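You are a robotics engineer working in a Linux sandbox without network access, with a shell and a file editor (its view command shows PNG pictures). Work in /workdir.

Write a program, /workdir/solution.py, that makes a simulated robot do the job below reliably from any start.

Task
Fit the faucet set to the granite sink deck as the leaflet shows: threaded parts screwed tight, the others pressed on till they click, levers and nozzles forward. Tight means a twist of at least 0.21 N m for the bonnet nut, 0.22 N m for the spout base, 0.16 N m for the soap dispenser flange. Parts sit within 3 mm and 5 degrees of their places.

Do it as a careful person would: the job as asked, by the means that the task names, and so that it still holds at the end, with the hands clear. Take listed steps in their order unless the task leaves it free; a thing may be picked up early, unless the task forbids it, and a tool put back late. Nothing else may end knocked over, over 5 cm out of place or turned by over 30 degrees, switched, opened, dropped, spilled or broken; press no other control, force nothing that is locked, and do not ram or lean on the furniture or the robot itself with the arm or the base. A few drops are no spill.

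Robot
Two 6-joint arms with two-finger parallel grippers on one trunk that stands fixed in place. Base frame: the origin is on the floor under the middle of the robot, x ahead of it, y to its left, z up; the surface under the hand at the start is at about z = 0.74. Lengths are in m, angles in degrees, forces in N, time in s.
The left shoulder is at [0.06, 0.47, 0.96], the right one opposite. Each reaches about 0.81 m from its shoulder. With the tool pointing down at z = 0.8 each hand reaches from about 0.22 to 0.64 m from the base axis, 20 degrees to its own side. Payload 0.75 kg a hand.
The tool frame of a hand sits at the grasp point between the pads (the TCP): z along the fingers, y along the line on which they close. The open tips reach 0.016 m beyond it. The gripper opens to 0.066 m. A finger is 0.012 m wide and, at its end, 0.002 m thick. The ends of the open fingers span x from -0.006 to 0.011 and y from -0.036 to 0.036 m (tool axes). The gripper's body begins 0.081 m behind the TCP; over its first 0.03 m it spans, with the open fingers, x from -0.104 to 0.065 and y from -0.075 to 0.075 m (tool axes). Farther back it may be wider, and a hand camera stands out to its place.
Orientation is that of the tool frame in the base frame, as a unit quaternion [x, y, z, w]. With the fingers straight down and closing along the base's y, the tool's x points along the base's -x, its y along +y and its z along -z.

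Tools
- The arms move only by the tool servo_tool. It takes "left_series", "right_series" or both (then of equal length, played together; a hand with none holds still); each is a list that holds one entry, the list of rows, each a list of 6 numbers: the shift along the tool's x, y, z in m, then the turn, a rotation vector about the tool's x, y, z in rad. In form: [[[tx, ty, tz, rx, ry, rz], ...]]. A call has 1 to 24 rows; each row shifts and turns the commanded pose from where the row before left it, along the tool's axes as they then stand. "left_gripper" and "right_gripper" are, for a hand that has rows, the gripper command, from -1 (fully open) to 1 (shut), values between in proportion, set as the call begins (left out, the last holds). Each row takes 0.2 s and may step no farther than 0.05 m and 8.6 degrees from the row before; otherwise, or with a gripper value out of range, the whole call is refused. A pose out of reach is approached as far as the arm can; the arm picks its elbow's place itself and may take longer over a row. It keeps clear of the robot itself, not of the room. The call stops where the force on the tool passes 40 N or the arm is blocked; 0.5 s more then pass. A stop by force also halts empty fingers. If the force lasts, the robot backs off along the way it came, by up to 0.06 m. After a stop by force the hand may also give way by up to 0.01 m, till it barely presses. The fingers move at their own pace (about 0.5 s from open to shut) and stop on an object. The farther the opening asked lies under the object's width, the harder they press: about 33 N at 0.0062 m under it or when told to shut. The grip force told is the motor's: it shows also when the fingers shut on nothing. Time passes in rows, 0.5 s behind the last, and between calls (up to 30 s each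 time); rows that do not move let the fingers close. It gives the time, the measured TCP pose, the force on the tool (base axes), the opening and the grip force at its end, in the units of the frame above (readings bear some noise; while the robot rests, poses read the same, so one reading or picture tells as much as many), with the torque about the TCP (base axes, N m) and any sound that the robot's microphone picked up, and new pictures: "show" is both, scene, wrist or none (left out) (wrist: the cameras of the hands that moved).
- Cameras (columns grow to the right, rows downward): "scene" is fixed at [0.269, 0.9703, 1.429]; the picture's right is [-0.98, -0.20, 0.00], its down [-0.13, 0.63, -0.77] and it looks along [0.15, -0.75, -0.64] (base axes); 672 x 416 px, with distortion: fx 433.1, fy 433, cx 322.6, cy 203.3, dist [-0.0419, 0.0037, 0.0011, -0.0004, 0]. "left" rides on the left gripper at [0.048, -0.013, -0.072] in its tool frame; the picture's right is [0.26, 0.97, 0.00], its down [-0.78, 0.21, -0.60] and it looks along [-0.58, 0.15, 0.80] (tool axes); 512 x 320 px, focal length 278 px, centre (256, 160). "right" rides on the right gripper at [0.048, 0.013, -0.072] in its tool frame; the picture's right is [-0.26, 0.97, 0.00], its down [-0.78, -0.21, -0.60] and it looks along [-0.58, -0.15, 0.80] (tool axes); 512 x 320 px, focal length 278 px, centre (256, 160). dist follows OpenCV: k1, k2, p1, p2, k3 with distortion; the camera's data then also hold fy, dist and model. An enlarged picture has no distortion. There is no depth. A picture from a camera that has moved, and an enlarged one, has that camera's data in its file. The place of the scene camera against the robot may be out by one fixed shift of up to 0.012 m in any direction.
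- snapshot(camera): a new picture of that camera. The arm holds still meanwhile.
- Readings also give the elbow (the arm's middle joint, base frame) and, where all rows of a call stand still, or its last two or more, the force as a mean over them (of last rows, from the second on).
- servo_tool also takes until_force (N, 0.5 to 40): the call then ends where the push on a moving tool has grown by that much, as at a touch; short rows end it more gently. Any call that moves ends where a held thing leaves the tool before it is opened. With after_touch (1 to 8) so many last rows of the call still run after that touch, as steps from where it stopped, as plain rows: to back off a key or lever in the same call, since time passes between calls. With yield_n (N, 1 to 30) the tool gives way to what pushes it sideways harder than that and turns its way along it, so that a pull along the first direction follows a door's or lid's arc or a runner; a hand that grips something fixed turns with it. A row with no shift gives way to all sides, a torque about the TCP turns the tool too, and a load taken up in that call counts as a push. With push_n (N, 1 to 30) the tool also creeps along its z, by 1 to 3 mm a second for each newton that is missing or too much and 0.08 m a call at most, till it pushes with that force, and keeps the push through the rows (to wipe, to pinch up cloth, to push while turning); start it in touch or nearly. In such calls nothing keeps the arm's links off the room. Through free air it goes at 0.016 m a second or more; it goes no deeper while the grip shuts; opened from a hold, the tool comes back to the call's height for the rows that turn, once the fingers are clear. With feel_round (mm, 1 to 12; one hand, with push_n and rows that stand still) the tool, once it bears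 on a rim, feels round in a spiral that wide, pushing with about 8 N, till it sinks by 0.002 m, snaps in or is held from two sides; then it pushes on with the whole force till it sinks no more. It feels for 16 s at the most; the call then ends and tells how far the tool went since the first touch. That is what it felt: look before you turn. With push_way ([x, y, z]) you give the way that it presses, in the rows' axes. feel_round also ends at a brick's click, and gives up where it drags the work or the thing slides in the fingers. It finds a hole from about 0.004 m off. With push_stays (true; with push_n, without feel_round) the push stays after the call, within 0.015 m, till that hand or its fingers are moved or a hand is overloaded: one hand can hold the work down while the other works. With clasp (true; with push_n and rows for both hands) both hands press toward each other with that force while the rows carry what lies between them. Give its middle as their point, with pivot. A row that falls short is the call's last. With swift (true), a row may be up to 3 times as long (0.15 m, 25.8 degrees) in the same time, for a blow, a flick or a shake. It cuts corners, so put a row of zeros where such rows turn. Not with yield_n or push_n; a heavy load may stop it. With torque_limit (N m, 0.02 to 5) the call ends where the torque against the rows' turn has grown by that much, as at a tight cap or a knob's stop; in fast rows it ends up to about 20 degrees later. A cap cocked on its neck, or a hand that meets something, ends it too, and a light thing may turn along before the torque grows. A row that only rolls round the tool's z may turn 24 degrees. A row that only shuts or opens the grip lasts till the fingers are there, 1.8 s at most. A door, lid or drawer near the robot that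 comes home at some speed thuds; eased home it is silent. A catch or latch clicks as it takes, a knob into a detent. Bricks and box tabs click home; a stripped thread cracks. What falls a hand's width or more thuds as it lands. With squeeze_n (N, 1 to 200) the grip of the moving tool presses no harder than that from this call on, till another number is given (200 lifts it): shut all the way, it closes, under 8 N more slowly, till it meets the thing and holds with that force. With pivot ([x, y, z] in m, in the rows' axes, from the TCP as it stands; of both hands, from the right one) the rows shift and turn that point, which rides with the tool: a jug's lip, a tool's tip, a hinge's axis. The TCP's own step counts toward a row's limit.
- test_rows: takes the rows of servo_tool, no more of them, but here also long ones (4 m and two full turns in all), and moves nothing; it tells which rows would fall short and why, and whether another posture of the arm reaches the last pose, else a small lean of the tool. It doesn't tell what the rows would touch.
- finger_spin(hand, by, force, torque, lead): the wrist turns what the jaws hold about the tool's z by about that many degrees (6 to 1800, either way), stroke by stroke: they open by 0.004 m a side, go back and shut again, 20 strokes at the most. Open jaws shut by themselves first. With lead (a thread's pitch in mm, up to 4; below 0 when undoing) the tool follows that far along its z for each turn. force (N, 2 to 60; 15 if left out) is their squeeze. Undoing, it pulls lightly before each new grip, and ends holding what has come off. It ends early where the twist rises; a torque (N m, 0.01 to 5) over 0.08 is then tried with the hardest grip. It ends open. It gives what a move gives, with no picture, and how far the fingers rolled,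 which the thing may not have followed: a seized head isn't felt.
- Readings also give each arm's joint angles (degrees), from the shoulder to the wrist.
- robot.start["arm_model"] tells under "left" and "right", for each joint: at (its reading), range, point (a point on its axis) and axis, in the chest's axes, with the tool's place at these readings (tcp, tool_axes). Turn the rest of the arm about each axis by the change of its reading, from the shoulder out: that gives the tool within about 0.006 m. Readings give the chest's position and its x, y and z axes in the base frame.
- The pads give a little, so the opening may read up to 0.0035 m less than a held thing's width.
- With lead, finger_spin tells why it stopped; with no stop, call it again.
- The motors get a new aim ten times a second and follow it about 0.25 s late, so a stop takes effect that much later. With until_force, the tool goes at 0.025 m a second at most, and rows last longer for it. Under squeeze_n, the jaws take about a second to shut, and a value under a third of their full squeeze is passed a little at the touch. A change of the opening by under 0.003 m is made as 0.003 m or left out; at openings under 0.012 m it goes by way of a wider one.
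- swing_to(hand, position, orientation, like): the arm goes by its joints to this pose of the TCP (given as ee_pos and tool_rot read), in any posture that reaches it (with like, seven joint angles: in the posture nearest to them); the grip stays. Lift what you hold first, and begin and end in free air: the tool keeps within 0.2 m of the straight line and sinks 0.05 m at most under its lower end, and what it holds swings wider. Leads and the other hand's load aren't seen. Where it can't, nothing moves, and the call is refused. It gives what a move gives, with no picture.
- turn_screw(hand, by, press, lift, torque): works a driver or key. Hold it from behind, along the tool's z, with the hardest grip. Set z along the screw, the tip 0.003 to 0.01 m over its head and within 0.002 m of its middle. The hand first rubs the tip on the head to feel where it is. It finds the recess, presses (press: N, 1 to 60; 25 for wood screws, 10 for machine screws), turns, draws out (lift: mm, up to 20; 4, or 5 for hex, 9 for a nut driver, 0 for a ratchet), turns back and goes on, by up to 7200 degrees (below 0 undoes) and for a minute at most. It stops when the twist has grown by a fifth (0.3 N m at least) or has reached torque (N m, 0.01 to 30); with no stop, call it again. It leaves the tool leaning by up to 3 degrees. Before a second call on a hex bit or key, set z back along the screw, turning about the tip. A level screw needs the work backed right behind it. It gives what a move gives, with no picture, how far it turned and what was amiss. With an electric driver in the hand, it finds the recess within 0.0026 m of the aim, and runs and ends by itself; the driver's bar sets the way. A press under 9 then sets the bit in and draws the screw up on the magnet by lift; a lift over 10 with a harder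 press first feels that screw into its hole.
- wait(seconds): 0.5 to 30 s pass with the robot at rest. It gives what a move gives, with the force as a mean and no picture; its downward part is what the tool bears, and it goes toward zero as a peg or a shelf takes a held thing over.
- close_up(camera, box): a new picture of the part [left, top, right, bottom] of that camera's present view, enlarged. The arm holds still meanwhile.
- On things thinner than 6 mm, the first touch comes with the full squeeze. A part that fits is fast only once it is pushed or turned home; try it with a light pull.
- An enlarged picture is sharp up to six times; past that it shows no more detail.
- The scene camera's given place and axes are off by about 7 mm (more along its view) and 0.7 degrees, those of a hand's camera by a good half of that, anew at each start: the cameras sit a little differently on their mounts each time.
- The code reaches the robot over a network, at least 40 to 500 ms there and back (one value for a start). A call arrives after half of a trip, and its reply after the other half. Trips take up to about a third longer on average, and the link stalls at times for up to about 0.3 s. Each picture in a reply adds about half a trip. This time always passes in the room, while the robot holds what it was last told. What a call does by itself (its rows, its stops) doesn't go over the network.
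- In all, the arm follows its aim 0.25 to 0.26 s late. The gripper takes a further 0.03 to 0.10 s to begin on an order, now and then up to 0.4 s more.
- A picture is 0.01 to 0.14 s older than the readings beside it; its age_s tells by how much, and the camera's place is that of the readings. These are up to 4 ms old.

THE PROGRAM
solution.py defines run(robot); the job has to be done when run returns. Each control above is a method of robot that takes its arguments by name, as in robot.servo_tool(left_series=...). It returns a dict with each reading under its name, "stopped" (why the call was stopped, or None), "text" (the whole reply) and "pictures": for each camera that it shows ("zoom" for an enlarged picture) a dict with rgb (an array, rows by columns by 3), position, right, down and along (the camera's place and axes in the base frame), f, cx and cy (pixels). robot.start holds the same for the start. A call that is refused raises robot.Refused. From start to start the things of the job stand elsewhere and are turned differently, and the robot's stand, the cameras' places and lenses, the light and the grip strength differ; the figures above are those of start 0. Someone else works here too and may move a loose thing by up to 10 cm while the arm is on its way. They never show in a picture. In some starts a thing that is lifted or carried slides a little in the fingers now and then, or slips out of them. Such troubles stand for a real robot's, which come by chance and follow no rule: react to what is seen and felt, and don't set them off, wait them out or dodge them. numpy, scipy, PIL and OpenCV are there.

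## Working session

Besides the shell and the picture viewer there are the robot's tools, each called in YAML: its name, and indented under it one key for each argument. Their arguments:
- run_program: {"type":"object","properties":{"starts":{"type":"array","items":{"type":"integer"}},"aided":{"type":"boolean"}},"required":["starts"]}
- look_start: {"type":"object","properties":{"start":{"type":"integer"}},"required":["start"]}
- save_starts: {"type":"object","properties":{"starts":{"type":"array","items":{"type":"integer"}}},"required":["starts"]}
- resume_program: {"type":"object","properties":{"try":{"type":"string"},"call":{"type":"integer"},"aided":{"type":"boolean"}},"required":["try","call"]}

Start 0 reads:
time_s: 0.0
left_ee_pos: [0.3131, 0.1661, 1.0503]
left_tool_rot: [0.0, 1.0, 0.004, -0.003]
left_wrist_force: [-0.2, 0.3, -1.0]
left_torque: [-0.01, -0.04, -0.01]
left_finger_gap: 0.0661
left_grip_force: 0.0
left_joint angles: [50.2, 7.4, 0.0, 82.6, 0.0, 90.6, 50.2]
left_elbow: [0.1221, 0.395, 1.2501]
right_ee_pos: [0.2748, -0.0921, 1.0674]
right_tool_rot: [0.0, 1.0, -0.005, -0.003]
right_wrist_force: [0.7, 0.5, -0.4]
right_torque: [0.02, 0.0, 0.01]
right_finger_gap: 0.0661
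right_grip_force: 0.0
right_joint angles: [60.3, 15.8, 0.0, 67.6, 0.1, 97.3, 60.3]
right_elbow: [0.129, -0.349, 1.232]
chest position: [0.0, -0.0001, 0.9598]
chest axes: [[1.0, 0.0004, 0.0], [-0.0004, 1.0, 0.0], [0.0, 0.0, 1.0]]
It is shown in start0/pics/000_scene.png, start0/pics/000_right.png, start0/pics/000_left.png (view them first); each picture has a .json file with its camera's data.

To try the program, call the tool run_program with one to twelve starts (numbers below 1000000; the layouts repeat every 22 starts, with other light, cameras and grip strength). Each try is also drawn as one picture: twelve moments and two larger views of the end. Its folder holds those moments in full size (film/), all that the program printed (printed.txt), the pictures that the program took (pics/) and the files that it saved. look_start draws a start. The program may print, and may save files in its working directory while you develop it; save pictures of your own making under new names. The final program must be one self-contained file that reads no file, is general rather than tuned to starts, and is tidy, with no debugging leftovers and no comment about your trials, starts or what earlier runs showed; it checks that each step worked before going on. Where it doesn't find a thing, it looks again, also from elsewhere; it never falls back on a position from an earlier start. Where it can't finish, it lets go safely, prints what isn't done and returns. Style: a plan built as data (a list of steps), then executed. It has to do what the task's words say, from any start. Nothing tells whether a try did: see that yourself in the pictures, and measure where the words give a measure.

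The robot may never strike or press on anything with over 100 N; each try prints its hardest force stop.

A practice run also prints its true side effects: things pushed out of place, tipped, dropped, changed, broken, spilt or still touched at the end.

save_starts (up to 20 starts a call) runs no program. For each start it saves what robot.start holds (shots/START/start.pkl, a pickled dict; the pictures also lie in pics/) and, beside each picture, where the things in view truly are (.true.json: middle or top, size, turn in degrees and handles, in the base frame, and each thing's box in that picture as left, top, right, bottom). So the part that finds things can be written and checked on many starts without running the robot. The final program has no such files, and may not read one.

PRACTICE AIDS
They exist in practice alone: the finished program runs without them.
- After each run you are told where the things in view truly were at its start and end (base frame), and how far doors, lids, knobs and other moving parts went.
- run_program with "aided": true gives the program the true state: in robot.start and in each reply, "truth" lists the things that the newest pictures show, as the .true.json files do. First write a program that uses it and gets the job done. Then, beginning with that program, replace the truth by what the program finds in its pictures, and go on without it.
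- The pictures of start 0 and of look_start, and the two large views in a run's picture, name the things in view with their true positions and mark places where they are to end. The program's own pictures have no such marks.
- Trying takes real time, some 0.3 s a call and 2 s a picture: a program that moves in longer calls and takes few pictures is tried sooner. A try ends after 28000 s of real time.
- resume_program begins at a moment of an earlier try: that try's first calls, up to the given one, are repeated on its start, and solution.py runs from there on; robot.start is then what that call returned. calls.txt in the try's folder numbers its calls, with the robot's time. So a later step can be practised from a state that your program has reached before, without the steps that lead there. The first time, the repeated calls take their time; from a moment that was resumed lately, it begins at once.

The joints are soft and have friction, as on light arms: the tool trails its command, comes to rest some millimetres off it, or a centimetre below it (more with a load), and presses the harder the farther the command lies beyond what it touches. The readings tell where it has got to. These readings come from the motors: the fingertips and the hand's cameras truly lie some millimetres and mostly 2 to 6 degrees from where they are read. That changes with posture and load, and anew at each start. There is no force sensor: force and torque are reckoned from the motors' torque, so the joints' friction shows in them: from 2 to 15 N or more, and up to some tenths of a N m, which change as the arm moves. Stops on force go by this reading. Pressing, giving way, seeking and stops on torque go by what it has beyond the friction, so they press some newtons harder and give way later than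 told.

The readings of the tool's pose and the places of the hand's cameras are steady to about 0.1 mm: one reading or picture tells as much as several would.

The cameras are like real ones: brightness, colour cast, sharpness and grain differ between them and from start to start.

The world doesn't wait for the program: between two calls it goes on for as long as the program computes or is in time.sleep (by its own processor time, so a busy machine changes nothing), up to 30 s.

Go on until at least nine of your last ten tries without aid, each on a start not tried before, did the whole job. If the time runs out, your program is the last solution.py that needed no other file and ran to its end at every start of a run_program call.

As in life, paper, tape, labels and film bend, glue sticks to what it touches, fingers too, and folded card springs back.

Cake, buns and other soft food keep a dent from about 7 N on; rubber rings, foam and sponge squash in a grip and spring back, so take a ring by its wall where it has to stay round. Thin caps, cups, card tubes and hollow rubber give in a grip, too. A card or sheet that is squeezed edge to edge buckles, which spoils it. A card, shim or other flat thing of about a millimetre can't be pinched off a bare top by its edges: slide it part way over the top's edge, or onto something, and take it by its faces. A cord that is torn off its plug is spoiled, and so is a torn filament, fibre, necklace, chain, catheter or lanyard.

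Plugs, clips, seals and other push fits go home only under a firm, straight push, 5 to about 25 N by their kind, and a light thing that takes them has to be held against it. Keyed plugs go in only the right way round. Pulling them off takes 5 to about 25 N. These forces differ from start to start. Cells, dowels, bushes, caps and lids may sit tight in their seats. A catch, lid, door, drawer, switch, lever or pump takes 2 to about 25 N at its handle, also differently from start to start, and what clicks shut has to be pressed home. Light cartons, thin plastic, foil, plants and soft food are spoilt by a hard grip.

```bash
cd /workdir; ls -laR . | head -50; cat start0/pics/*.json; nproc; free -g; python3 -c "import cv2,scipy,numpy;print(cv2.__version__,scipy.__version__,numpy.__version__)"
```

```text
.:
total 16
drwxr-xr-x  4 agent agent 4096 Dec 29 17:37 .
drwxr-xr-x 22 root  root  4096 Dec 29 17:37 ..
drwxr-xr-x  2 agent agent 4096 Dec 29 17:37 pics
drwxr-xr-x  3 agent agent 4096 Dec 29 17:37 start0

./pics:
total 8
drwxr-xr-x 2 agent agent 4096 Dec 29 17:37 .
drwxr-xr-x 4 agent agent 4096 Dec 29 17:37 ..

./start0:
total 12
drwxr-xr-x 3 agent agent 4096 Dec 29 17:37 .
drwxr-xr-x 4 agent agent 4096 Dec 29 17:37 ..
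drwxr-xr-x 2 agent agent 4096 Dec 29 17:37 pics

./start0/pics:
total 968
drwxr-xr-x 2 agent agent   4096 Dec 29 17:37 .
drwxr-xr-x 3 agent agent   4096 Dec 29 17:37 ..
-rw-r--r-- 1 agent agent    196 Jan  1  1970 000_left.json
-rw-r--r-- 1 agent agent 290602 Jan  1  1970 000_left.png
-rw-r--r-- 1 agent agent    201 Jan  1  1970 000_right.json
-rw-r--r-- 1 agent agent 219953 Jan  1  1970 000_right.png
-rw-r--r-- 1 agent agent    274 Jan  1  1970 000_scene.json
-rw-r--r-- 1 agent agent 456592 Jan  1  1970 000_scene.png
{"position": [0.2649, 0.1524, 1.1225], "right": [-0.2548, 0.9669, 0.01], "down": [0.7806, 0.1995, 0.5923], "along": [0.5708, 0.1587, -0.8056], "f": 277.7, "cx": 256.0, "cy": 160.0, "age_s": 0.027}{"position": [0.2267, -0.0786, 1.1399], "right": [0.2564, 0.9665, -0.0113], "down": [0.7804, -0.2001, 0.5925], "along": [0.5704, -0.1607, -0.8055], "f": 277.7, "cx": 256.0, "cy": 160.0, "age_s": 0.034}{"position": [0.269, 0.9703, 1.429], "right": [-0.9806, -0.196, 0.0], "down": [-0.1258, 0.6292, -0.767], "along": [0.1503, -0.7521, -0.6416], "f": 433.1, "cx": 322.6, "cy": 203.3, "fy": 433.0, "dist": [-0.0419, 0.0037, 0.0011, -0.0004, 0], "model": "radial", "age_s": 0.042}2
               total        used        free      shared  buff/cache   available
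Mem:               3           0           3           0           0           3
Swap:              0           0           0
4.12.0 1.16.1 2.3.5
```

View /workdir/start0/pics/000_scene.png

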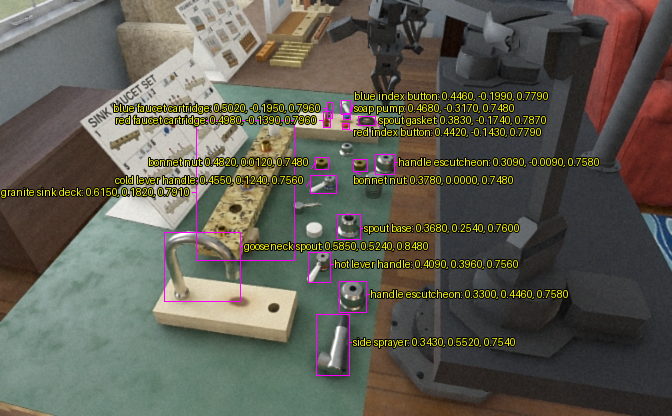

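View /workdir/start0/pics/000_right.png

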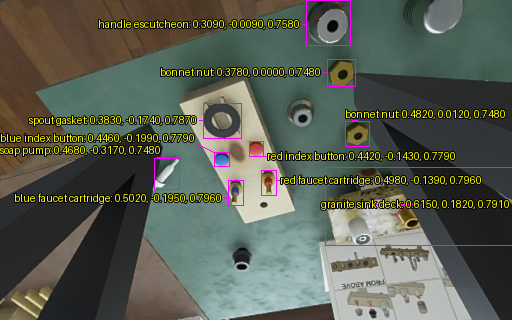

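View /workdir/start0/pics/000_left.png

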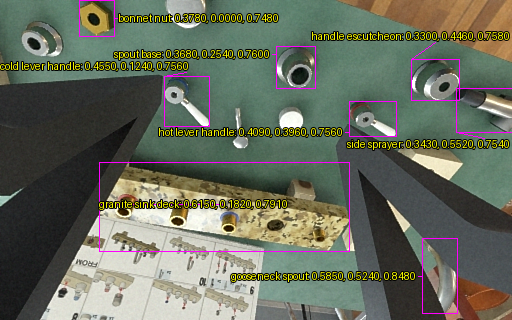

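save_starts:
  starts: [0,1,2,3,4,5,6,7,8,9,10,11,12,13,14,15,16,17,18,19]

```text
shots/0: start.pkl, pics/000_scene.true.json, pics/000_right.true.json, pics/000_left.true.json
shots/1: start.pkl, pics/000_scene.true.json, pics/000_right.true.json, pics/000_left.true.json
shots/2: start.pkl, pics/000_scene.true.json, pics/000_right.true.json, pics/000_left.true.json
shots/3: start.pkl, pics/000_scene.true.json, pics/000_right.true.json, pics/000_left.true.json
shots/4: start.pkl, pics/000_scene.true.json, pics/000_right.true.json, pics/000_left.true.json
shots/5: start.pkl, pics/000_scene.true.json, pics/000_right.true.json, pics/000_left.true.json
shots/6: start.pkl, pics/000_scene.true.json, pics/000_right.true.json, pics/000_left.true.json
shots/7: start.pkl, pics/000_scene.true.json, pics/000_right.true.json, pics/000_left.true.json
shots/8: start.pkl, pics/000_scene.true.json, pics/000_right.true.json, pics/000_left.true.json
shots/9: start.pkl, pics/000_scene.true.json, pics/000_right.true.json, pics/000_left.true.json
shots/10: start.pkl, pics/000_scene.true.json, pics/000_right.true.json, pics/000_left.true.json
shots/11: start.pkl, pics/000_scene.true.json, pics/000_right.true.json, pics/000_left.true.json
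shots/12: start.pkl, pics/000_scene.true.json, pics/000_right.true.json, pics/000_left.true.json
shots/13: start.pkl, pics/000_scene.true.json, pics/000_right.true.json, pics/000_left.true.json
shots/14: start.pkl, pics/000_scene.true.json, pics/000_right.true.json, pics/000_left.true.json
shots/15: start.pkl, pics/000_scene.true.json, pics/000_right.true.json, pics/000_left.true.json
shots/16: start.pkl, pics/000_scene.true.json, pics/000_right.true.json, pics/000_left.true.json
shots/17: start.pkl, pics/000_scene.true.json, pics/000_right.true.json, pics/000_left.true.json
shots/18: start.pkl, pics/000_scene.true.json, pics/000_right.true.json, pics/000_left.true.json
shots/19: start.pkl, pics/000_scene.true.json, pics/000_right.true.json, pics/000_left.true.json
```

look_start:
  start: 1

```text
time_s: 0.0
left_ee_pos: [0.3312, 0.124, 0.9932]
left_tool_rot: [0.001, 1.0, 0.005, -0.005]
left_wrist_force: [0.4, 0.9, 0.2]
left_torque: [-0.01, -0.02, -0.03]
left_finger_gap: 0.066
left_grip_force: 0.0
left_joint angles: [51.9, 17.0, 0.0, 80.0, 0.1, 83.8, 51.7]
left_elbow: [0.149, 0.3559, 1.229]
right_ee_pos: [0.2747, -0.0933, 1.0551]
right_tool_rot: [-0.001, 1.0, -0.005, -0.002]
right_wrist_force: [0.0, 0.5, 0.1]
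right_torque: [0.03, -0.01, -0.04]
right_finger_gap: 0.066
right_grip_force: 0.2
right_joint angles: [60.3, 15.3, 0.0, 70.7, 0.0, 94.6, 60.2]
right_elbow: [0.127, -0.351, 1.2341]
chest position: [-0.0, -0.0, 0.9602]
chest axes: [[1.0, 0.0, 0.0], [0.0, 1.0, 0.0], [0.0, 0.0, 1.0]]
pictures: runs/002_start1/pics/000_scene.png, runs/002_start1/pics/000_right.png, runs/002_start1/pics/000_left.png
```

```bash
cd /workdir; ls -R shots/0 runs; cat shots/0/pics/000_scene.true.json; echo; cat shots/0/pics/000_left.true.json; echo; python3 -c "
import pickle
s=pickle.load(open('shots/0/start.pkl','rb'))
for k,v in s.items():
    if k=='pictures':
        for c,p in v.items(): print(c,{a:(b if a!='rgb' else b.shape) for a,b in p.items()})
    else: print(k,repr(v))
"
```

```text
runs:
002_start1

runs/002_start1:
pics

runs/002_start1/pics:
000_left.json
000_left.png
000_right.json
000_right.png
000_scene.json
000_scene.png

shots/0:
pics
start.pkl

shots/0/pics:
000_left.json
000_left.png
000_left.true.json
000_right.json
000_right.png
000_right.true.json
000_scene.json
000_scene.png
000_scene.true.json
{"time_s": 0.0, "things": [{"name": "granite sink deck", "centre": [0.615, 0.182, 0.791], "size": [0.48, 0.11, 0.102], "yaw": 91.0, "tilt": 0, "foot_top_z": [0.74, 0.842], "box": [196, 120, 294, 260]}, {"name": "red faucet cartridge", "centre": [0.498, -0.139, 0.796], "size": [0.023, 0.023, 0.056], "yaw": -86.0, "tilt": 0, "foot_top_z": [0.768, 0.824], "box": [323, 111, 330, 127]}, {"name": "handle escutcheon", "centre": [0.33, 0.446, 0.758], "size": [0.05, 0.05, 0.036], "yaw": -55.0, "tilt": 0, "foot_top_z": [0.74, 0.776], "box": [339, 281, 366, 312]}, {"name": "blue faucet cartridge", "centre": [0.502, -0.195, 0.796], "size": [0.023, 0.023, 0.056], "yaw": -86.0, "tilt": 0, "foot_top_z":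 [0.768, 0.824], "box": [327, 102, 332, 118]}, {"name": "handle escutcheon", "centre": [0.309, -0.009, 0.758], "size": [0.05, 0.05, 0.036], "yaw": 180.0, "tilt": 0, "foot_top_z": [0.74, 0.776], "box": [375, 154, 394, 174]}, {"name": "spout gasket", "centre": [0.383, -0.174, 0.787], "size": [0.052, 0.052, 0.003], "yaw": -86.0, "tilt": 0, "foot_top_z": [0.786, 0.789], "box": [358, 116, 375, 125]}, {"name": "soap pump", "centre": [0.468, -0.317, 0.748], "size": [0.022, 0.022, 0.078], "yaw": 33.0, "tilt": 81, "foot_top_z": [0.729, 0.768], "box": [341, 100, 350, 114]}, {"name": "side sprayer", "centre": [0.343, 0.552, 0.754], "size": [0.03, 0.052, 0.111], "yaw": 39.0, "tilt": 89, "foot_top_z": [0.737, 0.77], "box": [316, 314, 349, 375]}, {"name": "bonnet nut", "centre": [0.482, 0.012, 0.748], "size": [0.032, 0.037, 0.016], "yaw": 140.0, "tilt": 0, "foot_top_z": [0.74, 0.756], "box": [315, 157, 328, 169]}, {"name": "hot lever handle", "centre": [0.409, 0.396, 0.756], "size": [0.03, 0.079, 0.032], "yaw": 167.0, "tilt": 0, "foot_top_z": [0.74, 0.772], "box": [308, 252, 330, 282]}, {"name": "red index button", "centre": [0.442, -0.143, 0.779], "size": [0.022, 0.022, 0.019], "yaw": -86.0, "tilt": 0, "foot_top_z": [0.77, 0.789], "box": [342, 123, 349, 129]}, {"name": "bonnet nut", "centre": [0.378, 0.0, 0.748], "size": [0.032, 0.037, 0.016], "yaw": -85.0, "tilt": 0, "foot_top_z": [0.74, 0.756], "box": [353, 159, 367, 171]}, {"name": "cold lever handle", "centre": [0.455, 0.124, 0.756], "size": [0.03, 0.079, 0.032], "yaw": 143.0, "tilt": 0, "foot_top_z": [0.74, 0.772], "box": [310, 175, 336, 193]}, {"name": "blue index button", "centre": [0.446, -0.199, 0.779], "size": [0.022, 0.022, 0.019], "yaw": -86.0, "tilt": 0, "foot_top_z": [0.77, 0.789], "box": [343, 113, 350, 119]}, {"name":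 "spout base", "centre": [0.368, 0.254, 0.76], "size": [0.052, 0.052, 0.04], "yaw": 39.0, "tilt": 0, "foot_top_z": [0.74, 0.78], "box": [337, 214, 360, 239]}, {"name": "gooseneck spout", "centre": [0.585, 0.524, 0.848], "size": [0.027, 0.136, 0.202], "yaw": -88.0, "tilt": 1, "foot_top_z": [0.745, 0.951], "handles": [[0.639, 0.526, 0.848]], "box": [164, 232, 240, 301]}]}
{"time_s": 0.0, "things": [{"name": "granite sink deck", "centre": [0.615, 0.182, 0.791], "size": [0.48, 0.11, 0.102], "yaw": 91.0, "tilt": 0, "foot_top_z": [0.74, 0.842], "box": [99, 162, 349, 251]}, {"name": "red faucet cartridge", "centre": [0.498, -0.139, 0.796], "size": [0.023, 0.023, 0.056], "yaw": -86.0, "tilt": 0, "foot_top_z": [0.768, 0.824]}, {"name": "handle escutcheon", "centre": [0.33, 0.446, 0.758], "size": [0.05, 0.05, 0.036], "yaw": -55.0, "tilt": 0, "foot_top_z": [0.74, 0.776], "box": [411, 59, 459, 100]}, {"name": "blue faucet cartridge", "centre": [0.502, -0.195, 0.796], "size": [0.023, 0.023, 0.056], "yaw": -86.0, "tilt": 0, "foot_top_z": [0.768, 0.824]}, {"name": "handle escutcheon", "centre": [0.309, -0.009, 0.758], "size": [0.05, 0.05, 0.036], "yaw": 180.0, "tilt": 0, "foot_top_z": [0.74, 0.776]}, {"name": "spout gasket", "centre": [0.383, -0.174, 0.787], "size": [0.052, 0.052, 0.003], "yaw": -86.0, "tilt": 0, "foot_top_z": [0.786, 0.789]}, {"name": "soap pump", "centre": [0.468, -0.317, 0.748], "size": [0.022, 0.022, 0.078], "yaw": 33.0, "tilt": 81, "foot_top_z": [0.729, 0.768]}, {"name": "side sprayer", "centre": [0.343, 0.552, 0.754], "size": [0.03, 0.052, 0.111], "yaw": 39.0, "tilt": 89, "foot_top_z": [0.737, 0.77], "box": [456, 88, 512, 132]}, {"name": "bonnet nut", "centre": [0.482, 0.012, 0.748], "size": [0.032, 0.037, 0.016], "yaw": 140.0, "tilt": 0, "foot_top_z": [0.74, 0.756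]}, {"name": "hot lever handle", "centre": [0.409, 0.396, 0.756], "size": [0.03, 0.079, 0.032], "yaw": 167.0, "tilt": 0, "foot_top_z": [0.74, 0.772], "box": [349, 101, 396, 136]}, {"name": "red index button", "centre": [0.442, -0.143, 0.779], "size": [0.022, 0.022, 0.019], "yaw": -86.0, "tilt": 0, "foot_top_z": [0.77, 0.789]}, {"name": "bonnet nut", "centre": [0.378, 0.0, 0.748], "size": [0.032, 0.037, 0.016], "yaw": -85.0, "tilt": 0, "foot_top_z": [0.74, 0.756], "box": [79, 0, 114, 36]}, {"name": "cold lever handle", "centre": [0.455, 0.124, 0.756], "size": [0.03, 0.079, 0.032], "yaw": 143.0, "tilt": 0, "foot_top_z": [0.74, 0.772], "box": [164, 76, 209, 126]}, {"name": "blue index button", "centre": [0.446, -0.199, 0.779], "size": [0.022, 0.022, 0.019], "yaw": -86.0, "tilt": 0, "foot_top_z": [0.77, 0.789]}, {"name": "spout base", "centre": [0.368, 0.254, 0.76], "size": [0.052, 0.052, 0.04], "yaw": 39.0, "tilt": 0, "foot_top_z": [0.74, 0.78], "box": [276, 46, 315, 88]}, {"name": "gooseneck spout", "centre": [0.585, 0.524, 0.848], "size": [0.027, 0.136, 0.202], "yaw": -88.0, "tilt": 1, "foot_top_z": [0.745, 0.951], "handles": [[0.639, 0.526, 0.848]], "box": [422, 238, 457, 313]}]}
stopped None
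text 'time_s: 0.0\nleft_ee_pos: [0.3131, 0.1661, 1.0503]\nleft_tool_rot: [0.0, 1.0, 0.004, -0.003]\nleft_wrist_force: [-0.2, 0.3, -1.0]\nleft_torque: [-0.01, -0.04, -0.01]\nleft_finger_gap: 0.0661\nleft_grip_force: 0.0\nleft_joint angles: [50.2, 7.4, 0.0, 82.6, 0.0, 90.6, 50.2]\nleft_elbow: [0.1221, 0.395, 1.2501]\nright_ee_pos: [0.2748, -0.0921, 1.0674]\nright_tool_rot: [0.0, 1.0, -0.005, -0.003]\nright_wrist_force: [0.7, 0.5, -0.4]\nright_torque: [0.02, 0.0, 0.01]\nright_finger_gap: 0.0661\nright_grip_force: 0.0\nright_joint angles: [60.3, 15.8, 0.0, 67.6, 0.1, 97.3, 60.3]\nright_elbow: [0.129, -0.349, 1.232]\nchest position: [0.0, -0.0001, 0.9598]\nchest axes: [[1.0, 0.0004, 0.0], [-0.0004, 1.0, 0.0], [0.0, 0.0, 1.0]]'
time_s 0.0
left_ee_pos [0.3131, 0.1661, 1.0503]
left_tool_rot [0.0, 1.0, 0.004, -0.003]
left_wrist_force [-0.2, 0.3, -1.0]
left_torque [-0.01, -0.04, -0.01]
left_finger_gap 0.0661
left_grip_force 0.0
left_joint angles [50.2, 7.4, 0.0, 82.6, 0.0, 90.6, 50.2]
left_elbow [0.1221, 0.395, 1.2501]
right_ee_pos [0.2748, -0.0921, 1.0674]
right_tool_rot [0.0, 1.0, -0.005, -0.003]
right_wrist_force [0.7, 0.5, -0.4]
right_torque [0.02, 0.0, 0.01]
right_finger_gap 0.0661
right_grip_force 0.0
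right_joint angles [60.3, 15.8, 0.0, 67.6, 0.1, 97.3, 60.3]
right_elbow [0.129, -0.349, 1.232]
chest position [0.0, -0.0001, 0.9598]
chest axes [[1.0, 0.0004, 0.0], [-0.0004, 1.0, 0.0], [0.0, 0.0, 1.0]]
scene {'position': array([0.269 , 0.9703, 1.429 ]), 'right': array([-0.9806, -0.196 ,  0.    ]), 'down': array([-0.1258,  0.6292, -0.767 ]), 'along': array([ 0.1503, -0.7521, -0.6416]), 'f': 433.1, 'cx': 322.6, 'cy': 203.3, 'fy': 433.0, 'dist': array([-0.0419,  0.0037,  0.0011, -0.0004,  0.    ]), 'model': 'radial', 'age_s': 0.042, 'rgb': (416, 672, 3)}
right {'position': array([ 0.2267, -0.0786,  1.1399]), 'right': array([ 0.2564,  0.9665, -0.0113]), 'down': array([ 0.7804, -0.2001,  0.5925]), 'along': array([ 0.5704, -0.1607, -0.8055]), 'f': 277.7, 'cx': 256.0, 'cy': 160.0, 'age_s': 0.034, 'rgb': (320, 512, 3)}
left {'position': array([0.2649, 0.1524, 1.1225]), 'right': array([-0.2548,  0.9669,  0.01  ]), 'down': array([0.7806, 0.1995, 0.5923]), 'along': array([ 0.5708,  0.1587, -0.8056]), 'f': 277.7, 'cx': 256.0, 'cy': 160.0, 'age_s': 0.027, 'rgb': (320, 512, 3)}
arm_model {'left': {'at': [50.23, 7.39, 0.0, 82.56, 0.01, 90.64, 50.16], 'range': [[-175.0, 175.0], [-104.0, 70.0], [0.0, 0.0], [2.0, 178.0], [-175.0, 175.0], [-105.0, 126.0], [-175.0, 175.0]], 'point': [[0.06, 0.47, -0.048], [0.06, 0.47, 0.0], [0.06, 0.47, 0.0], [0.1225, 0.395, 0.2898], [0.2504, 0.2412, 0.29], [0.3144, 0.1644, 0.2901], [0.3137, 0.1652, 0.1854]], 'axis': [[0.0, 0.0, -1.0], [0.7686, 0.6398, 0.0], [0.0, 0.0, 0.0], [0.7686, 0.6398, 0.0], [-0.6398, 0.7686, -0.0008], [0.7686, 0.6398, -0.0001], [0.0067, -0.0079, 0.9999]], 'slides': [False, False, False, False, False, False, False], 'tcp': [0.3131, 0.166, 0.0904], 'tool_axes': [[-1.0, 0.0003, 0.0059], [0.0003, 1.0, 0.0079], [-0.0059, 0.0079, -1.0]]},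 'right': {'at': [60.34, 15.8, 0.0, 67.59, 0.08, 97.31, 60.28], 'range': [[-175.0, 175.0], [-104.0, 70.0], [0.0, 0.0], [2.0, 178.0], [-175.0, 175.0], [-105.0, 126.0], [-175.0, 175.0]], 'point': [[0.06, -0.47, -0.0481], [0.06, -0.47, 0.0], [0.06, -0.47, 0.0], [0.1288, -0.3492, 0.2725], [0.2271, -0.1766, 0.2955], [0.2762, -0.0903, 0.307], [0.2755, -0.0913, 0.2022]], 'axis': [[0.0, 0.0, 1.0], [-0.869, 0.4948, 0.0], [0.0, 0.0, 0.0], [-0.869, 0.4948, 0.0], [0.4915, 0.8632, 0.1151], [-0.8691, 0.4946, 0.0013], [-0.0072, -0.01, -0.9999]], 'slides': [False, False, False, False, False, False, False], 'tcp': [0.2748, -0.0922, 0.1073], 'tool_axes': [[-1.0, -0.0004, 0.0064], [-0.0005, 1.0, -0.01], [-0.0064, -0.01, -0.9999]]}}
```

View /workdir/runs/002_start1/pics/000_scene.png

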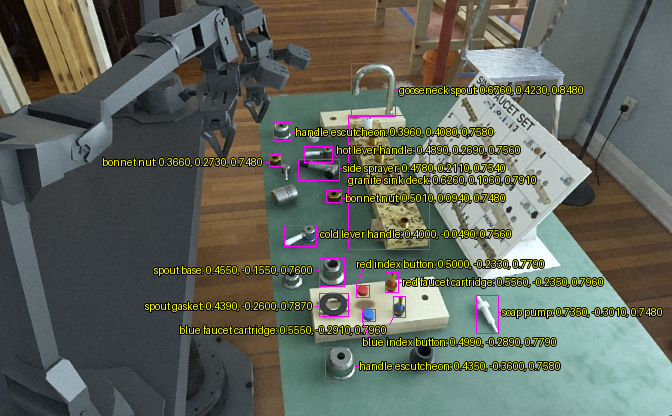

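```bash
cd /workdir; mkdir -p tmp; cat > tmp/sheet.py <<'E'
import pickle,numpy as np,cv2,json
from PIL import Image
S=[pickle.load(open(f'shots/{i}/start.pkl','rb')) for i in range(20)]
for k in range(0,20,6):
    ims=[S[i]['pictures']['scene']['rgb'] for i in range(k,min(k+6,20))]
    while len(ims)<6: ims.append(ims[0]*0)
    Image.fromarray(np.vstack([np.hstack(ims[j:j+2]) for j in (0,2,4)])).save(f'tmp/scene{k}.png')
for i,s in enumerate(S):
    p=s['pictures']['scene']; print(i,p['position'],p['along'],p['f'],s['left_ee_pos'],s['right_ee_pos'],s['chest position'])
E
python3 tmp/sheet.py
```

```text
0 [0.269  0.9703 1.429 ] [ 0.1503 -0.7521 -0.6416] 433.1 [0.3131, 0.1661, 1.0503] [0.2748, -0.0921, 1.0674] [0.0, -0.0001, 0.9598]
1 [ 0.3419 -0.7553  1.4688] [ 0.1144  0.7488 -0.6528] 448.1 [0.3312, 0.124, 0.9932] [0.2747, -0.0933, 1.0551] [-0.0, -0.0, 0.9602]
2 [0.2665 0.909  1.5358] [ 0.1278 -0.7245 -0.6773] 458.7 [0.2884, 0.0324, 1.0671] [0.3682, -0.3496, 1.0257] [0.0, -0.0001, 0.96]
3 [-0.0781 -0.1344  1.704 ] [ 0.4102  0.2662 -0.8723] 410.4 [0.3614, 0.2957, 1.0356] [0.2898, -0.0118, 1.0428] [0.0001, 0.0, 0.9599]
4 [0.0347 1.2859 1.6474] [ 0.2994 -0.7484 -0.5918] 552.9 [0.3115, 0.168, 1.0622] [0.3451, -0.0773, 0.9926] [0.0, 0.0001, 0.9601]
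5 [ 0.133  -1.0424  1.5542] [ 0.2445  0.788  -0.565 ] 552.9 [0.3189, 0.1545, 1.0318] [0.3277, -0.1333, 0.9944] [0.0, -0.0001, 0.9603]
6 [ 0.182  -0.7283  1.5076] [ 0.2691  0.6358 -0.7234] 422.8 [0.2853, 0.0534, 1.0456] [0.3139, -0.1639, 1.0588] [-0.0002, 0.0001, 0.9599]
7 [ 0.3126 -0.7346  1.6313] [ 0.1218  0.5606 -0.8191] 414.6 [0.2767, 0.0867, 1.0687] [0.3136, -0.1644, 1.0464] [-0.0001, -0.0, 0.9601]
8 [-0.1517  1.4672  1.9094] [ 0.3028 -0.7473 -0.5915] 552.9 [0.2766, 0.0886, 1.0739] [0.2621, -0.1243, 1.0787] [-0.0001, 0.0001, 0.96]
9 [-0.5635 -1.0038  1.9593] [ 0.5908  0.5362 -0.6029] 552.9 [0.264, 0.1205, 1.0708] [0.3706, -0.1948, 1.0196] [0.0002, -0.0001, 0.96]
10 [ 0.0497 -0.8425  1.794 ] [ 0.2958  0.6316 -0.7166] 552.9 [0.33, 0.1294, 0.9935] [0.335, -0.1132, 1.0164] [-0.0, -0.0, 0.96]
11 [ 0.0559 -0.2414  1.6916] [ 0.3503  0.3931 -0.8501] 423.9 [0.3382, 0.3818, 1.0821] [0.3536, -0.0146, 0.9919] [-0.0, 0.0, 0.9601]
12 [-0.0754 -0.7704  1.8737] [ 0.4121  0.4927 -0.7664] 552.9 [0.352, 0.0417, 1.0183] [0.3206, -0.2685, 1.1106] [-0.0001, 0.0, 0.96]
13 [ 0.3378 -0.4863  1.7349] [ 0.1429  0.5152 -0.8451] 477.9 [0.3047, 0.1811, 1.0852] [0.3338, -0.1179, 0.9939] [-0.0, -0.0001, 0.96]
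14 [-0.2888  1.0042  2.217 ] [ 0.351  -0.5247 -0.7756] 552.9 [0.343, 0.0866, 0.993] [0.3638, -0.2067, 1.053] [0.0, 0.0, 0.9602]
15 [0.0433 0.9327 1.4452] [ 0.3087 -0.7559 -0.5773] 495.1 [0.3707, 0.1934, 1.0161] [0.3353, -0.1122, 0.9936] [0.0002, -0.0, 0.9599]
16 [-0.3998  0.8037  1.692 ] [ 0.5305 -0.5703 -0.6271] 552.9 [0.3368, 0.1094, 1.0148] [0.3679, -0.2482, 1.0805] [-0.0001, -0.0, 0.9601]
17 [-0.2901 -0.4553  1.4205] [ 0.7044  0.4547 -0.5451] 552.9 [0.3157, 0.161, 1.0539] [0.3119, -0.1685, 1.1116] [-0.0001, 0.0, 0.9599]
18 [0.3    0.6731 1.5201] [ 0.1646 -0.6292 -0.7596] 419.2 [0.2734, 0.0982, 1.057] [0.3248, -0.1415, 1.031] [-0.0002, -0.0001, 0.96]
19 [ 0.0682 -0.6966  1.6066] [ 0.4707  0.472  -0.7454] 492.1 [0.3355, 0.114, 1.05] [0.2972, -0.1923, 1.1237] [-0.0, 0.0, 0.96]
```

View /workdir/tmp/scene0.png

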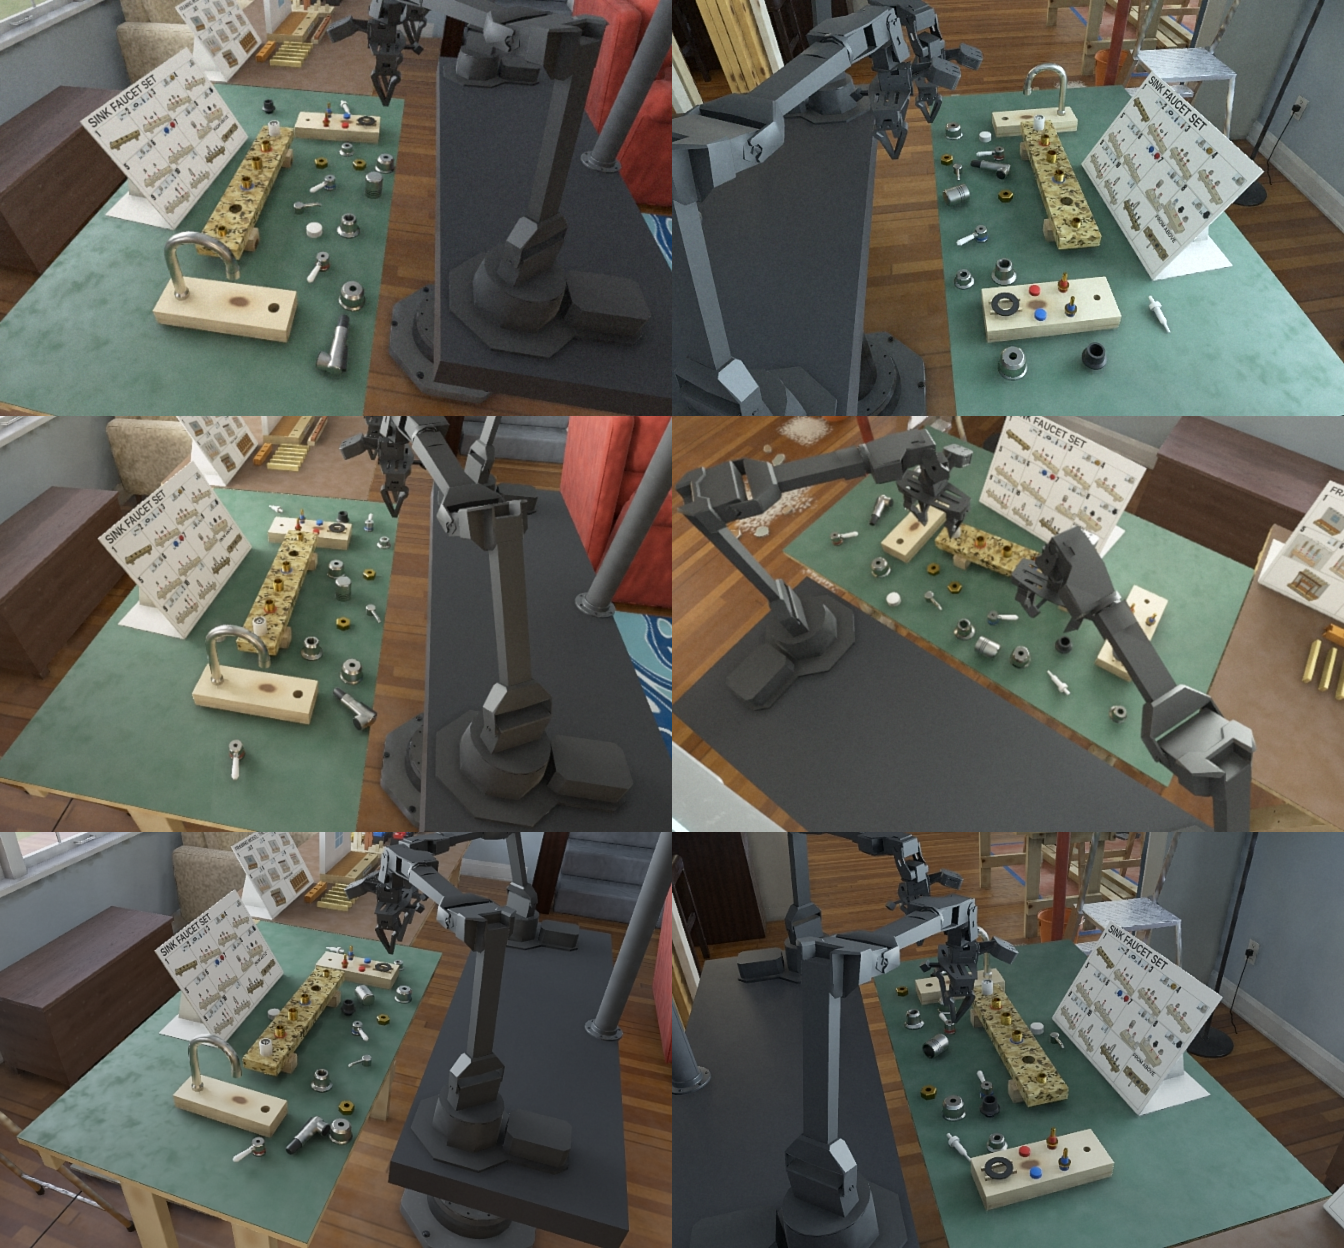

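```bash
cd /workdir; cat > solution.py <<'E'
import numpy as np
from scipy.spatial.transform import Rotation as Rot
def run(robot):
    print([m for m in dir(robot) if not m.startswith('_')])
    r=robot.close_up(camera='scene',box=[70,40,260,240]); print(r['text']); print(r.keys()); print({k:(v if k!='rgb' else v.shape) for k,v in r['pictures']['zoom'].items()})
    R0=Rot.from_quat([0,1,0,0])
    R=Rot.from_euler('z',-10,degrees=True)*Rot.from_euler('y',-15,degrees=True)*R0
    r=robot.swing_to(hand='left',position=[0.52,0.13,1.06],orientation=list(R.as_quat())); print(r['text'])
    r=robot.snapshot(camera='left'); print(r['text'])
    for box in ([100,0,400,190],[100,130,400,320],[100,60,400,250]):
        r=robot.close_up(camera='left',box=box); print(r['text'])
E
```

```text
(no output)
```

run_program:
  starts: [0]
  aided: true

```text
start 0: the program ran to its end; ended at 4 s after 6 calls; force stops 0; side effects: none; picture: runs/003_start0/film.png
truly, at the start (base frame, m): granite sink deck middle [0.615, 0.182, 0.791], turned 91.0 degrees; red faucet cartridge middle [0.498, -0.139, 0.796], turned -86.0 degrees; handle escutcheon middle [0.33, 0.446, 0.758], turned -55.0 degrees; blue faucet cartridge middle [0.502, -0.195, 0.796], turned -86.0 degrees; handle escutcheon middle [0.309, -0.009, 0.758], turned 180.0 degrees; spout gasket middle [0.383, -0.174, 0.787], turned -86.0 degrees; soap pump middle [0.468, -0.317, 0.748], turned 33.0 degrees; side sprayer middle [0.343, 0.552, 0.754], turned 39.0 degrees; bonnet nut middle [0.482, 0.012, 0.748], turned 140.0 degrees; hot lever handle middle [0.409, 0.396, 0.756], turned 167.0 degrees; red index button middle [0.442, -0.143, 0.779], turned -86.0 degrees; bonnet nut middle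 [0.378, 0.0, 0.748], turned -85.0 degrees; cold lever handle middle [0.455, 0.124, 0.756], turned 143.0 degrees; blue index button middle [0.446, -0.199, 0.779], turned -86.0 degrees; spout base middle [0.368, 0.254, 0.76], turned 39.0 degrees; gooseneck spout middle [0.585, 0.524, 0.848], turned -88.0 degrees
truly, at the end (base frame, m): granite sink deck middle [0.615, 0.182, 0.791], turned 91.0 degrees; red faucet cartridge middle [0.498, -0.139, 0.796], turned -86.0 degrees; handle escutcheon middle [0.33, 0.446, 0.758], turned -55.0 degrees; blue faucet cartridge middle [0.502, -0.195, 0.796], turned -86.0 degrees; handle escutcheon middle [0.309, -0.009, 0.758], turned 180.0 degrees; spout gasket middle [0.383, -0.174, 0.787], turned -86.0 degrees; soap pump middle [0.468, -0.317, 0.748], turned 33.0 degrees; side sprayer middle [0.343, 0.552, 0.754], turned 39.0 degrees; bonnet nut middle [0.482, 0.012, 0.748], turned 140.0 degrees; hot lever handle middle [0.409, 0.396, 0.756], turned 167.0 degrees; red index button middle [0.442, -0.143, 0.779], turned -86.0 degrees; bonnet nut middle [0.378, 0.0, 0.748], turned -85.0 degrees; cold lever handle middle [0.455, 0.124, 0.756], turned 143.0 degrees; blue index button middle [0.446, -0.199, 0.779], turned -86.0 degrees; spout base middle [0.368, 0.254, 0.76], turned 39.0 degrees; gooseneck spout middle [0.585, 0.524, 0.848], turned -88.0 degrees
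['Refused', 'start']
2.04 times; it has an f, cx and cy of its own
dict_keys(['stopped', 'text', '2.04 times; it has an f, cx and cy of its own', 'truth', 'pictures'])
{'position': array([0.269 , 0.9703, 1.429 ]), 'right': array([-0.9806, -0.196 ,  0.    ]), 'down': array([-0.1258,  0.6292, -0.767 ]), 'along': array([ 0.1503, -0.7521, -0.6416]), 'f': 882.9, 'cx': 662.5, 'cy': 340.4, 'age_s': 0.046, 'rgb': (416, 672, 3)}
time_s: 2.4
left_ee_pos: [0.5177, 0.1291, 1.0496]
left_tool_rot: [0.087, 0.989, -0.008, 0.118]
left_wrist_force: [-10.8, 7.8, -4.9]
left_torque: [-0.09, -0.01, -0.03]
left_finger_gap: 0.0661
left_grip_force: 0.1
left_joint angles: [39.1, 43.5, 0.0, 25.5, -6.9, 99.2, 27.2]
left_elbow: [0.254, 0.3129, 1.1359]
right_ee_pos: [0.2748, -0.0922, 1.0674]
right_tool_rot: [0.0, 1.0, -0.005, -0.002]
right_wrist_force: [-1.2, -0.6, -0.9]
right_torque: [-0.04, 0.08, 0.03]
right_finger_gap: 0.0661
right_grip_force: 0.1
right_joint angles: [60.4, 15.8, 0.0, 67.6, 0.1, 97.3, 60.3]
right_elbow: [0.129, -0.349, 1.232]
chest position: [0.0, -0.0001, 0.9598]
chest axes: [[1.0, 0.0, 0.0], [0.0, 1.0, 0.0], [0.0, 0.0, 1.0]]
taken
1.68 times; it has an f, cx and cy of its own
1.68 times; it has an f, cx and cy of its own
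1.68 times; it has an f, cx and cy of its own
```

```bash
cd /workdir; ls -R runs/003_start0; cat runs/003_start0/calls.txt
```

```text
runs/003_start0:
calls.txt
film
film.png
pics
printed.txt
solution.py

runs/003_start0/film:
00_0s.png
01_0s.png
02_0s.png
03_0s.png
04_0s.png
05_0s.png
06_4s.png
07_4s.png
08_4s.png
09_4s.png
10_4s.png
11_4s.png

runs/003_start0/pics:
000_left.json
000_left.png
000_right.json
000_right.png
000_scene.json
000_scene.png
001_zoom.json
001_zoom.png
003_left.json
003_left.png
004_zoom.json
004_zoom.png
005_zoom.json
005_zoom.png
006_zoom.json
006_zoom.png
1 0.2 s close_up
2 2.4 s swing_to
3 2.7 s snapshot
4 3.1 s close_up
5 3.5 s close_up
6 3.9 s close_up
```

View /workdir/runs/003_start0/film.png

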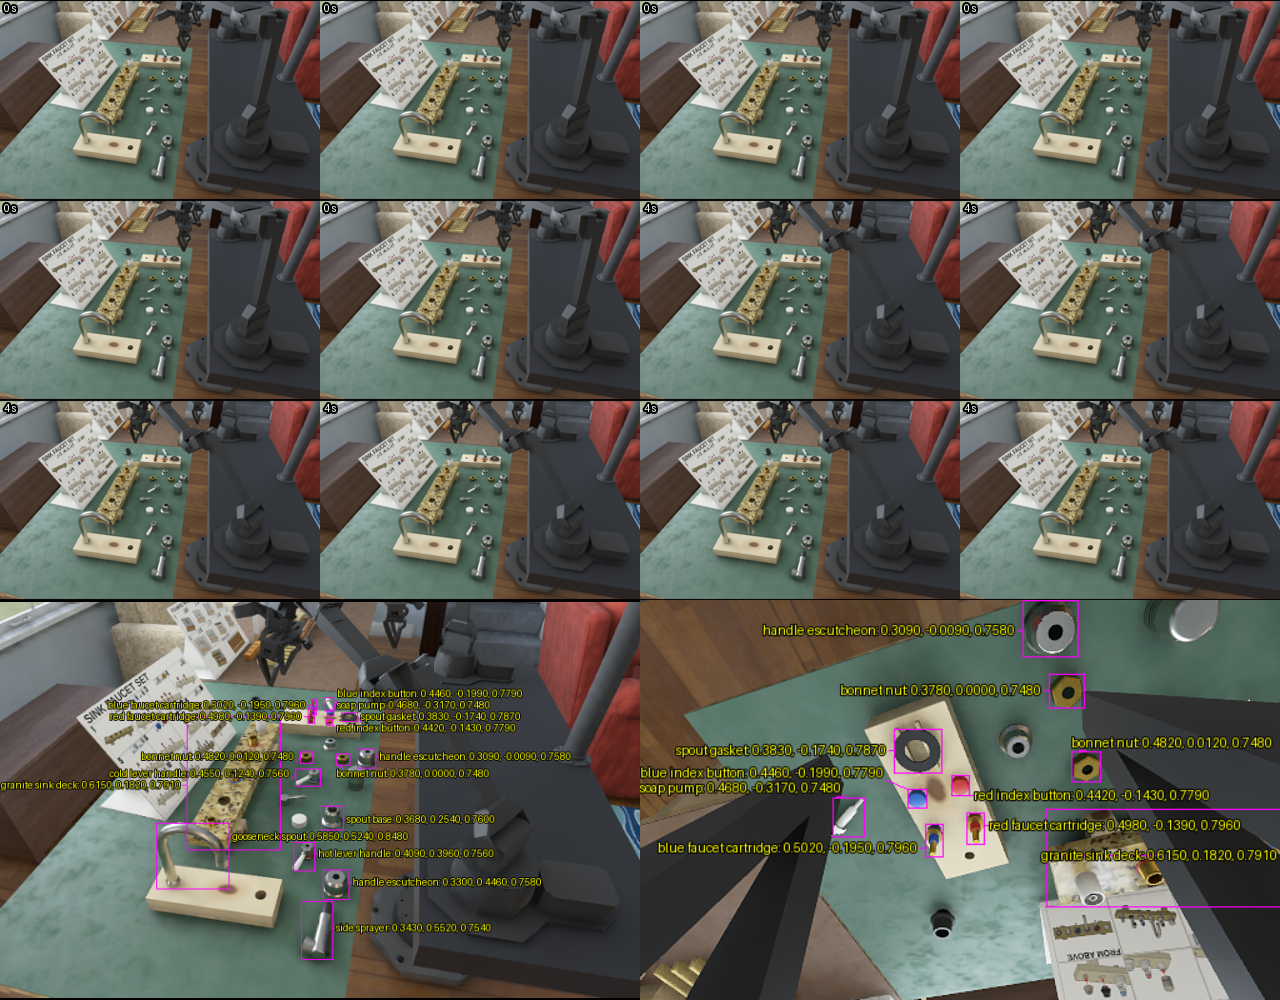

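```bash
cd /workdir; python3 -c "
from PIL import Image
import numpy as np
d='runs/003_start0/pics/'
ims=[np.array(Image.open(d+n).convert('RGB'))[::-1,::-1] for n in ['003_left.png','004_zoom.png','005_zoom.png','006_zoom.png']]
print([i.shape for i in ims])
Image.fromarray(np.vstack([np.hstack(ims[:2]),np.hstack(ims[2:])])).save('tmp/a.png')"
```

```text
[(320, 512, 3), (320, 512, 3), (320, 512, 3), (320, 512, 3)]
```

View /workdir/tmp/a.png

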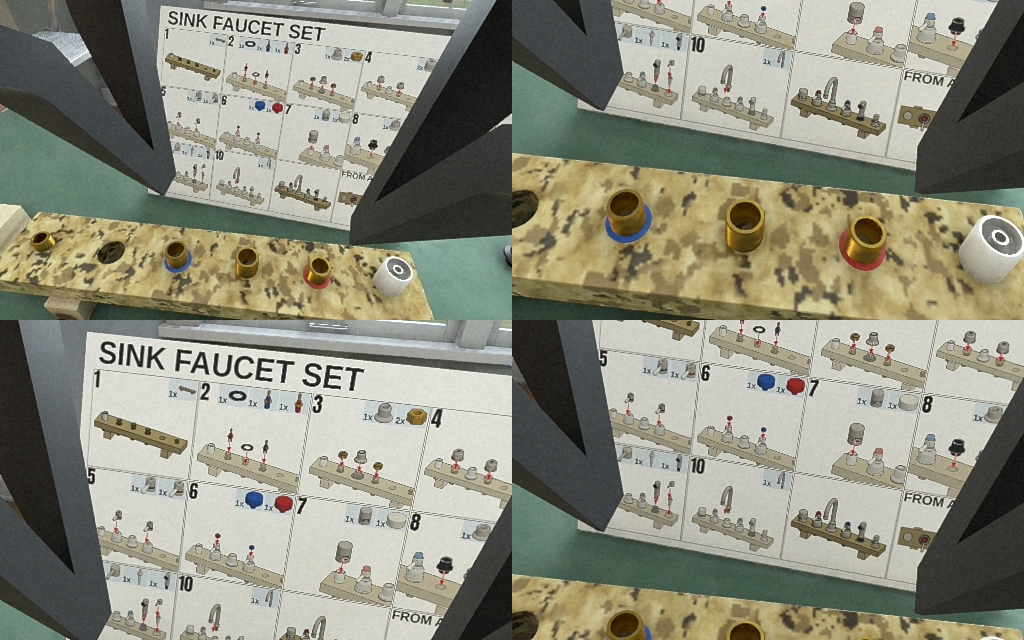

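```bash
cd /workdir; cat > solution.py <<'E'
import numpy as np
from scipy.spatial.transform import Rotation as Rot
def run(robot):
    R0=Rot.from_quat([0,1,0,0])
    R=Rot.from_euler('z',-15,degrees=True)*Rot.from_euler('y',-20,degrees=True)*R0
    r=robot.swing_to(hand='left',position=[0.50,0.12,1.04],orientation=list(R.as_quat())); print(r['text'])
    r=robot.snapshot(camera='left'); print(r['text'])
    for y in (95,150,205,255):
      for x in (100,190,280):
        r=robot.close_up(camera='left',box=[x,y,x+104,y+65]); print(r['text'])
E
```

```text
(no output)
```

run_program:
  starts: [0]

```text
start 0: the program ran to its end; ended at 7 s after 14 calls; force stops 0; side effects: none; picture: runs/004_start0/film.png
truly, at the start (base frame, m): granite sink deck middle [0.615, 0.182, 0.791], turned 91.0 degrees; red faucet cartridge middle [0.498, -0.139, 0.796], turned -86.0 degrees; handle escutcheon middle [0.33, 0.446, 0.758], turned -55.0 degrees; blue faucet cartridge middle [0.502, -0.195, 0.796], turned -86.0 degrees; handle escutcheon middle [0.309, -0.009, 0.758], turned 180.0 degrees; spout gasket middle [0.383, -0.174, 0.787], turned -86.0 degrees; soap pump middle [0.468, -0.317, 0.748], turned 33.0 degrees; side sprayer middle [0.343, 0.552, 0.754], turned 39.0 degrees; bonnet nut middle [0.482, 0.012, 0.748], turned 140.0 degrees; hot lever handle middle [0.409, 0.396, 0.756], turned 167.0 degrees; red index button middle [0.442, -0.143, 0.779], turned -86.0 degrees; bonnet nut middle [0.378, 0.0, 0.748], turned -85.0 degrees; cold lever handle middle [0.455, 0.124, 0.756], turned 143.0 degrees; blue index button middle [0.446, -0.199, 0.779], turned -86.0 degrees; spout base middle [0.368, 0.254, 0.76], turned 39.0 degrees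; gooseneck spout middle [0.585, 0.524, 0.848], turned -88.0 degrees
truly, at the end (base frame, m): granite sink deck middle [0.615, 0.182, 0.791], turned 91.0 degrees; red faucet cartridge middle [0.498, -0.139, 0.796], turned -86.0 degrees; handle escutcheon middle [0.33, 0.446, 0.758], turned -55.0 degrees; blue faucet cartridge middle [0.502, -0.195, 0.796], turned -86.0 degrees; handle escutcheon middle [0.309, -0.009, 0.758], turned 180.0 degrees; spout gasket middle [0.383, -0.174, 0.787], turned -86.0 degrees; soap pump middle [0.468, -0.317, 0.748], turned 33.0 degrees; side sprayer middle [0.343, 0.552, 0.754], turned 39.0 degrees; bonnet nut middle [0.482, 0.012, 0.748], turned 140.0 degrees; hot lever handle middle [0.409, 0.396, 0.756], turned 167.0 degrees; red index button middle [0.442, -0.143, 0.779], turned -86.0 degrees; bonnet nut middle [0.378, 0.0, 0.748], turned -85.0 degrees; cold lever handle middle [0.455, 0.124, 0.756], turned 143.0 degrees; blue index button middle [0.446, -0.199, 0.779], turned -86.0 degrees; spout base middle [0.368, 0.254, 0.76], turned 39.0 degrees; gooseneck spout middle [0.585, 0.524, 0.848], turned -88.0 degrees
time_s: 1.4
left_ee_pos: [0.4963, 0.1207, 1.032]
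left_tool_rot: [0.128, 0.979, -0.017, 0.16]
left_wrist_force: [-8.8, 6.8, -3.3]
left_torque: [0.1, 0.21, 0.02]
left_finger_gap: 0.0661
left_grip_force: 0.1
left_joint angles: [41.8, 30.7, 0.0, 52.8, -8.8, 80.2, 27.1]
left_elbow: [0.212, 0.3339, 1.1879]
right_ee_pos: [0.2748, -0.0922, 1.0674]
right_tool_rot: [0.0, 1.0, -0.005, -0.002]
right_wrist_force: [-1.2, -0.7, -0.9]
right_torque: [-0.04, 0.08, 0.03]
right_finger_gap: 0.0661
right_grip_force: 0.1
right_joint angles: [60.3, 15.8, 0.0, 67.6, 0.1, 97.3, 60.3]
right_elbow: [0.129, -0.349, 1.232]
chest position: [0.0, -0.0001, 0.9598]
chest axes: [[1.0, 0.0, 0.0], [0.0, 1.0, 0.0], [0.0, 0.0, 1.0]]
taken
4.92 times; it has an f, cx and cy of its own
4.92 times; it has an f, cx and cy of its own
4.92 times; it has an f, cx and cy of its own
4.92 times; it has an f, cx and cy of its own
4.92 times; it has an f, cx and cy of its own
4.92 times; it has an f, cx and cy of its own
4.92 times; it has an f, cx and cy of its own
4.92 times; it has an f, cx and cy of its own
4.92 times; it has an f, cx and cy of its own
4.92 times; it has an f, cx and cy of its own
4.92 times; it has an f, cx and cy of its own
4.92 times; it has an f, cx and cy of its own
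```

```bash
cd /workdir; d=$(ls -d runs/* | tail -1); echo $d; python3 -c "
from PIL import Image
import numpy as np,glob
d='$d/pics/'
ims=[np.array(Image.open(n).convert('RGB'))[::-1,::-1] for n in sorted(glob.glob(d+'*zoom.png'))][::-1]
Image.fromarray(np.vstack([np.hstack(ims[i:i+3]) for i in (0,3,6,9)])).save('tmp/a.png')"
```

```text
runs/004_start0
```

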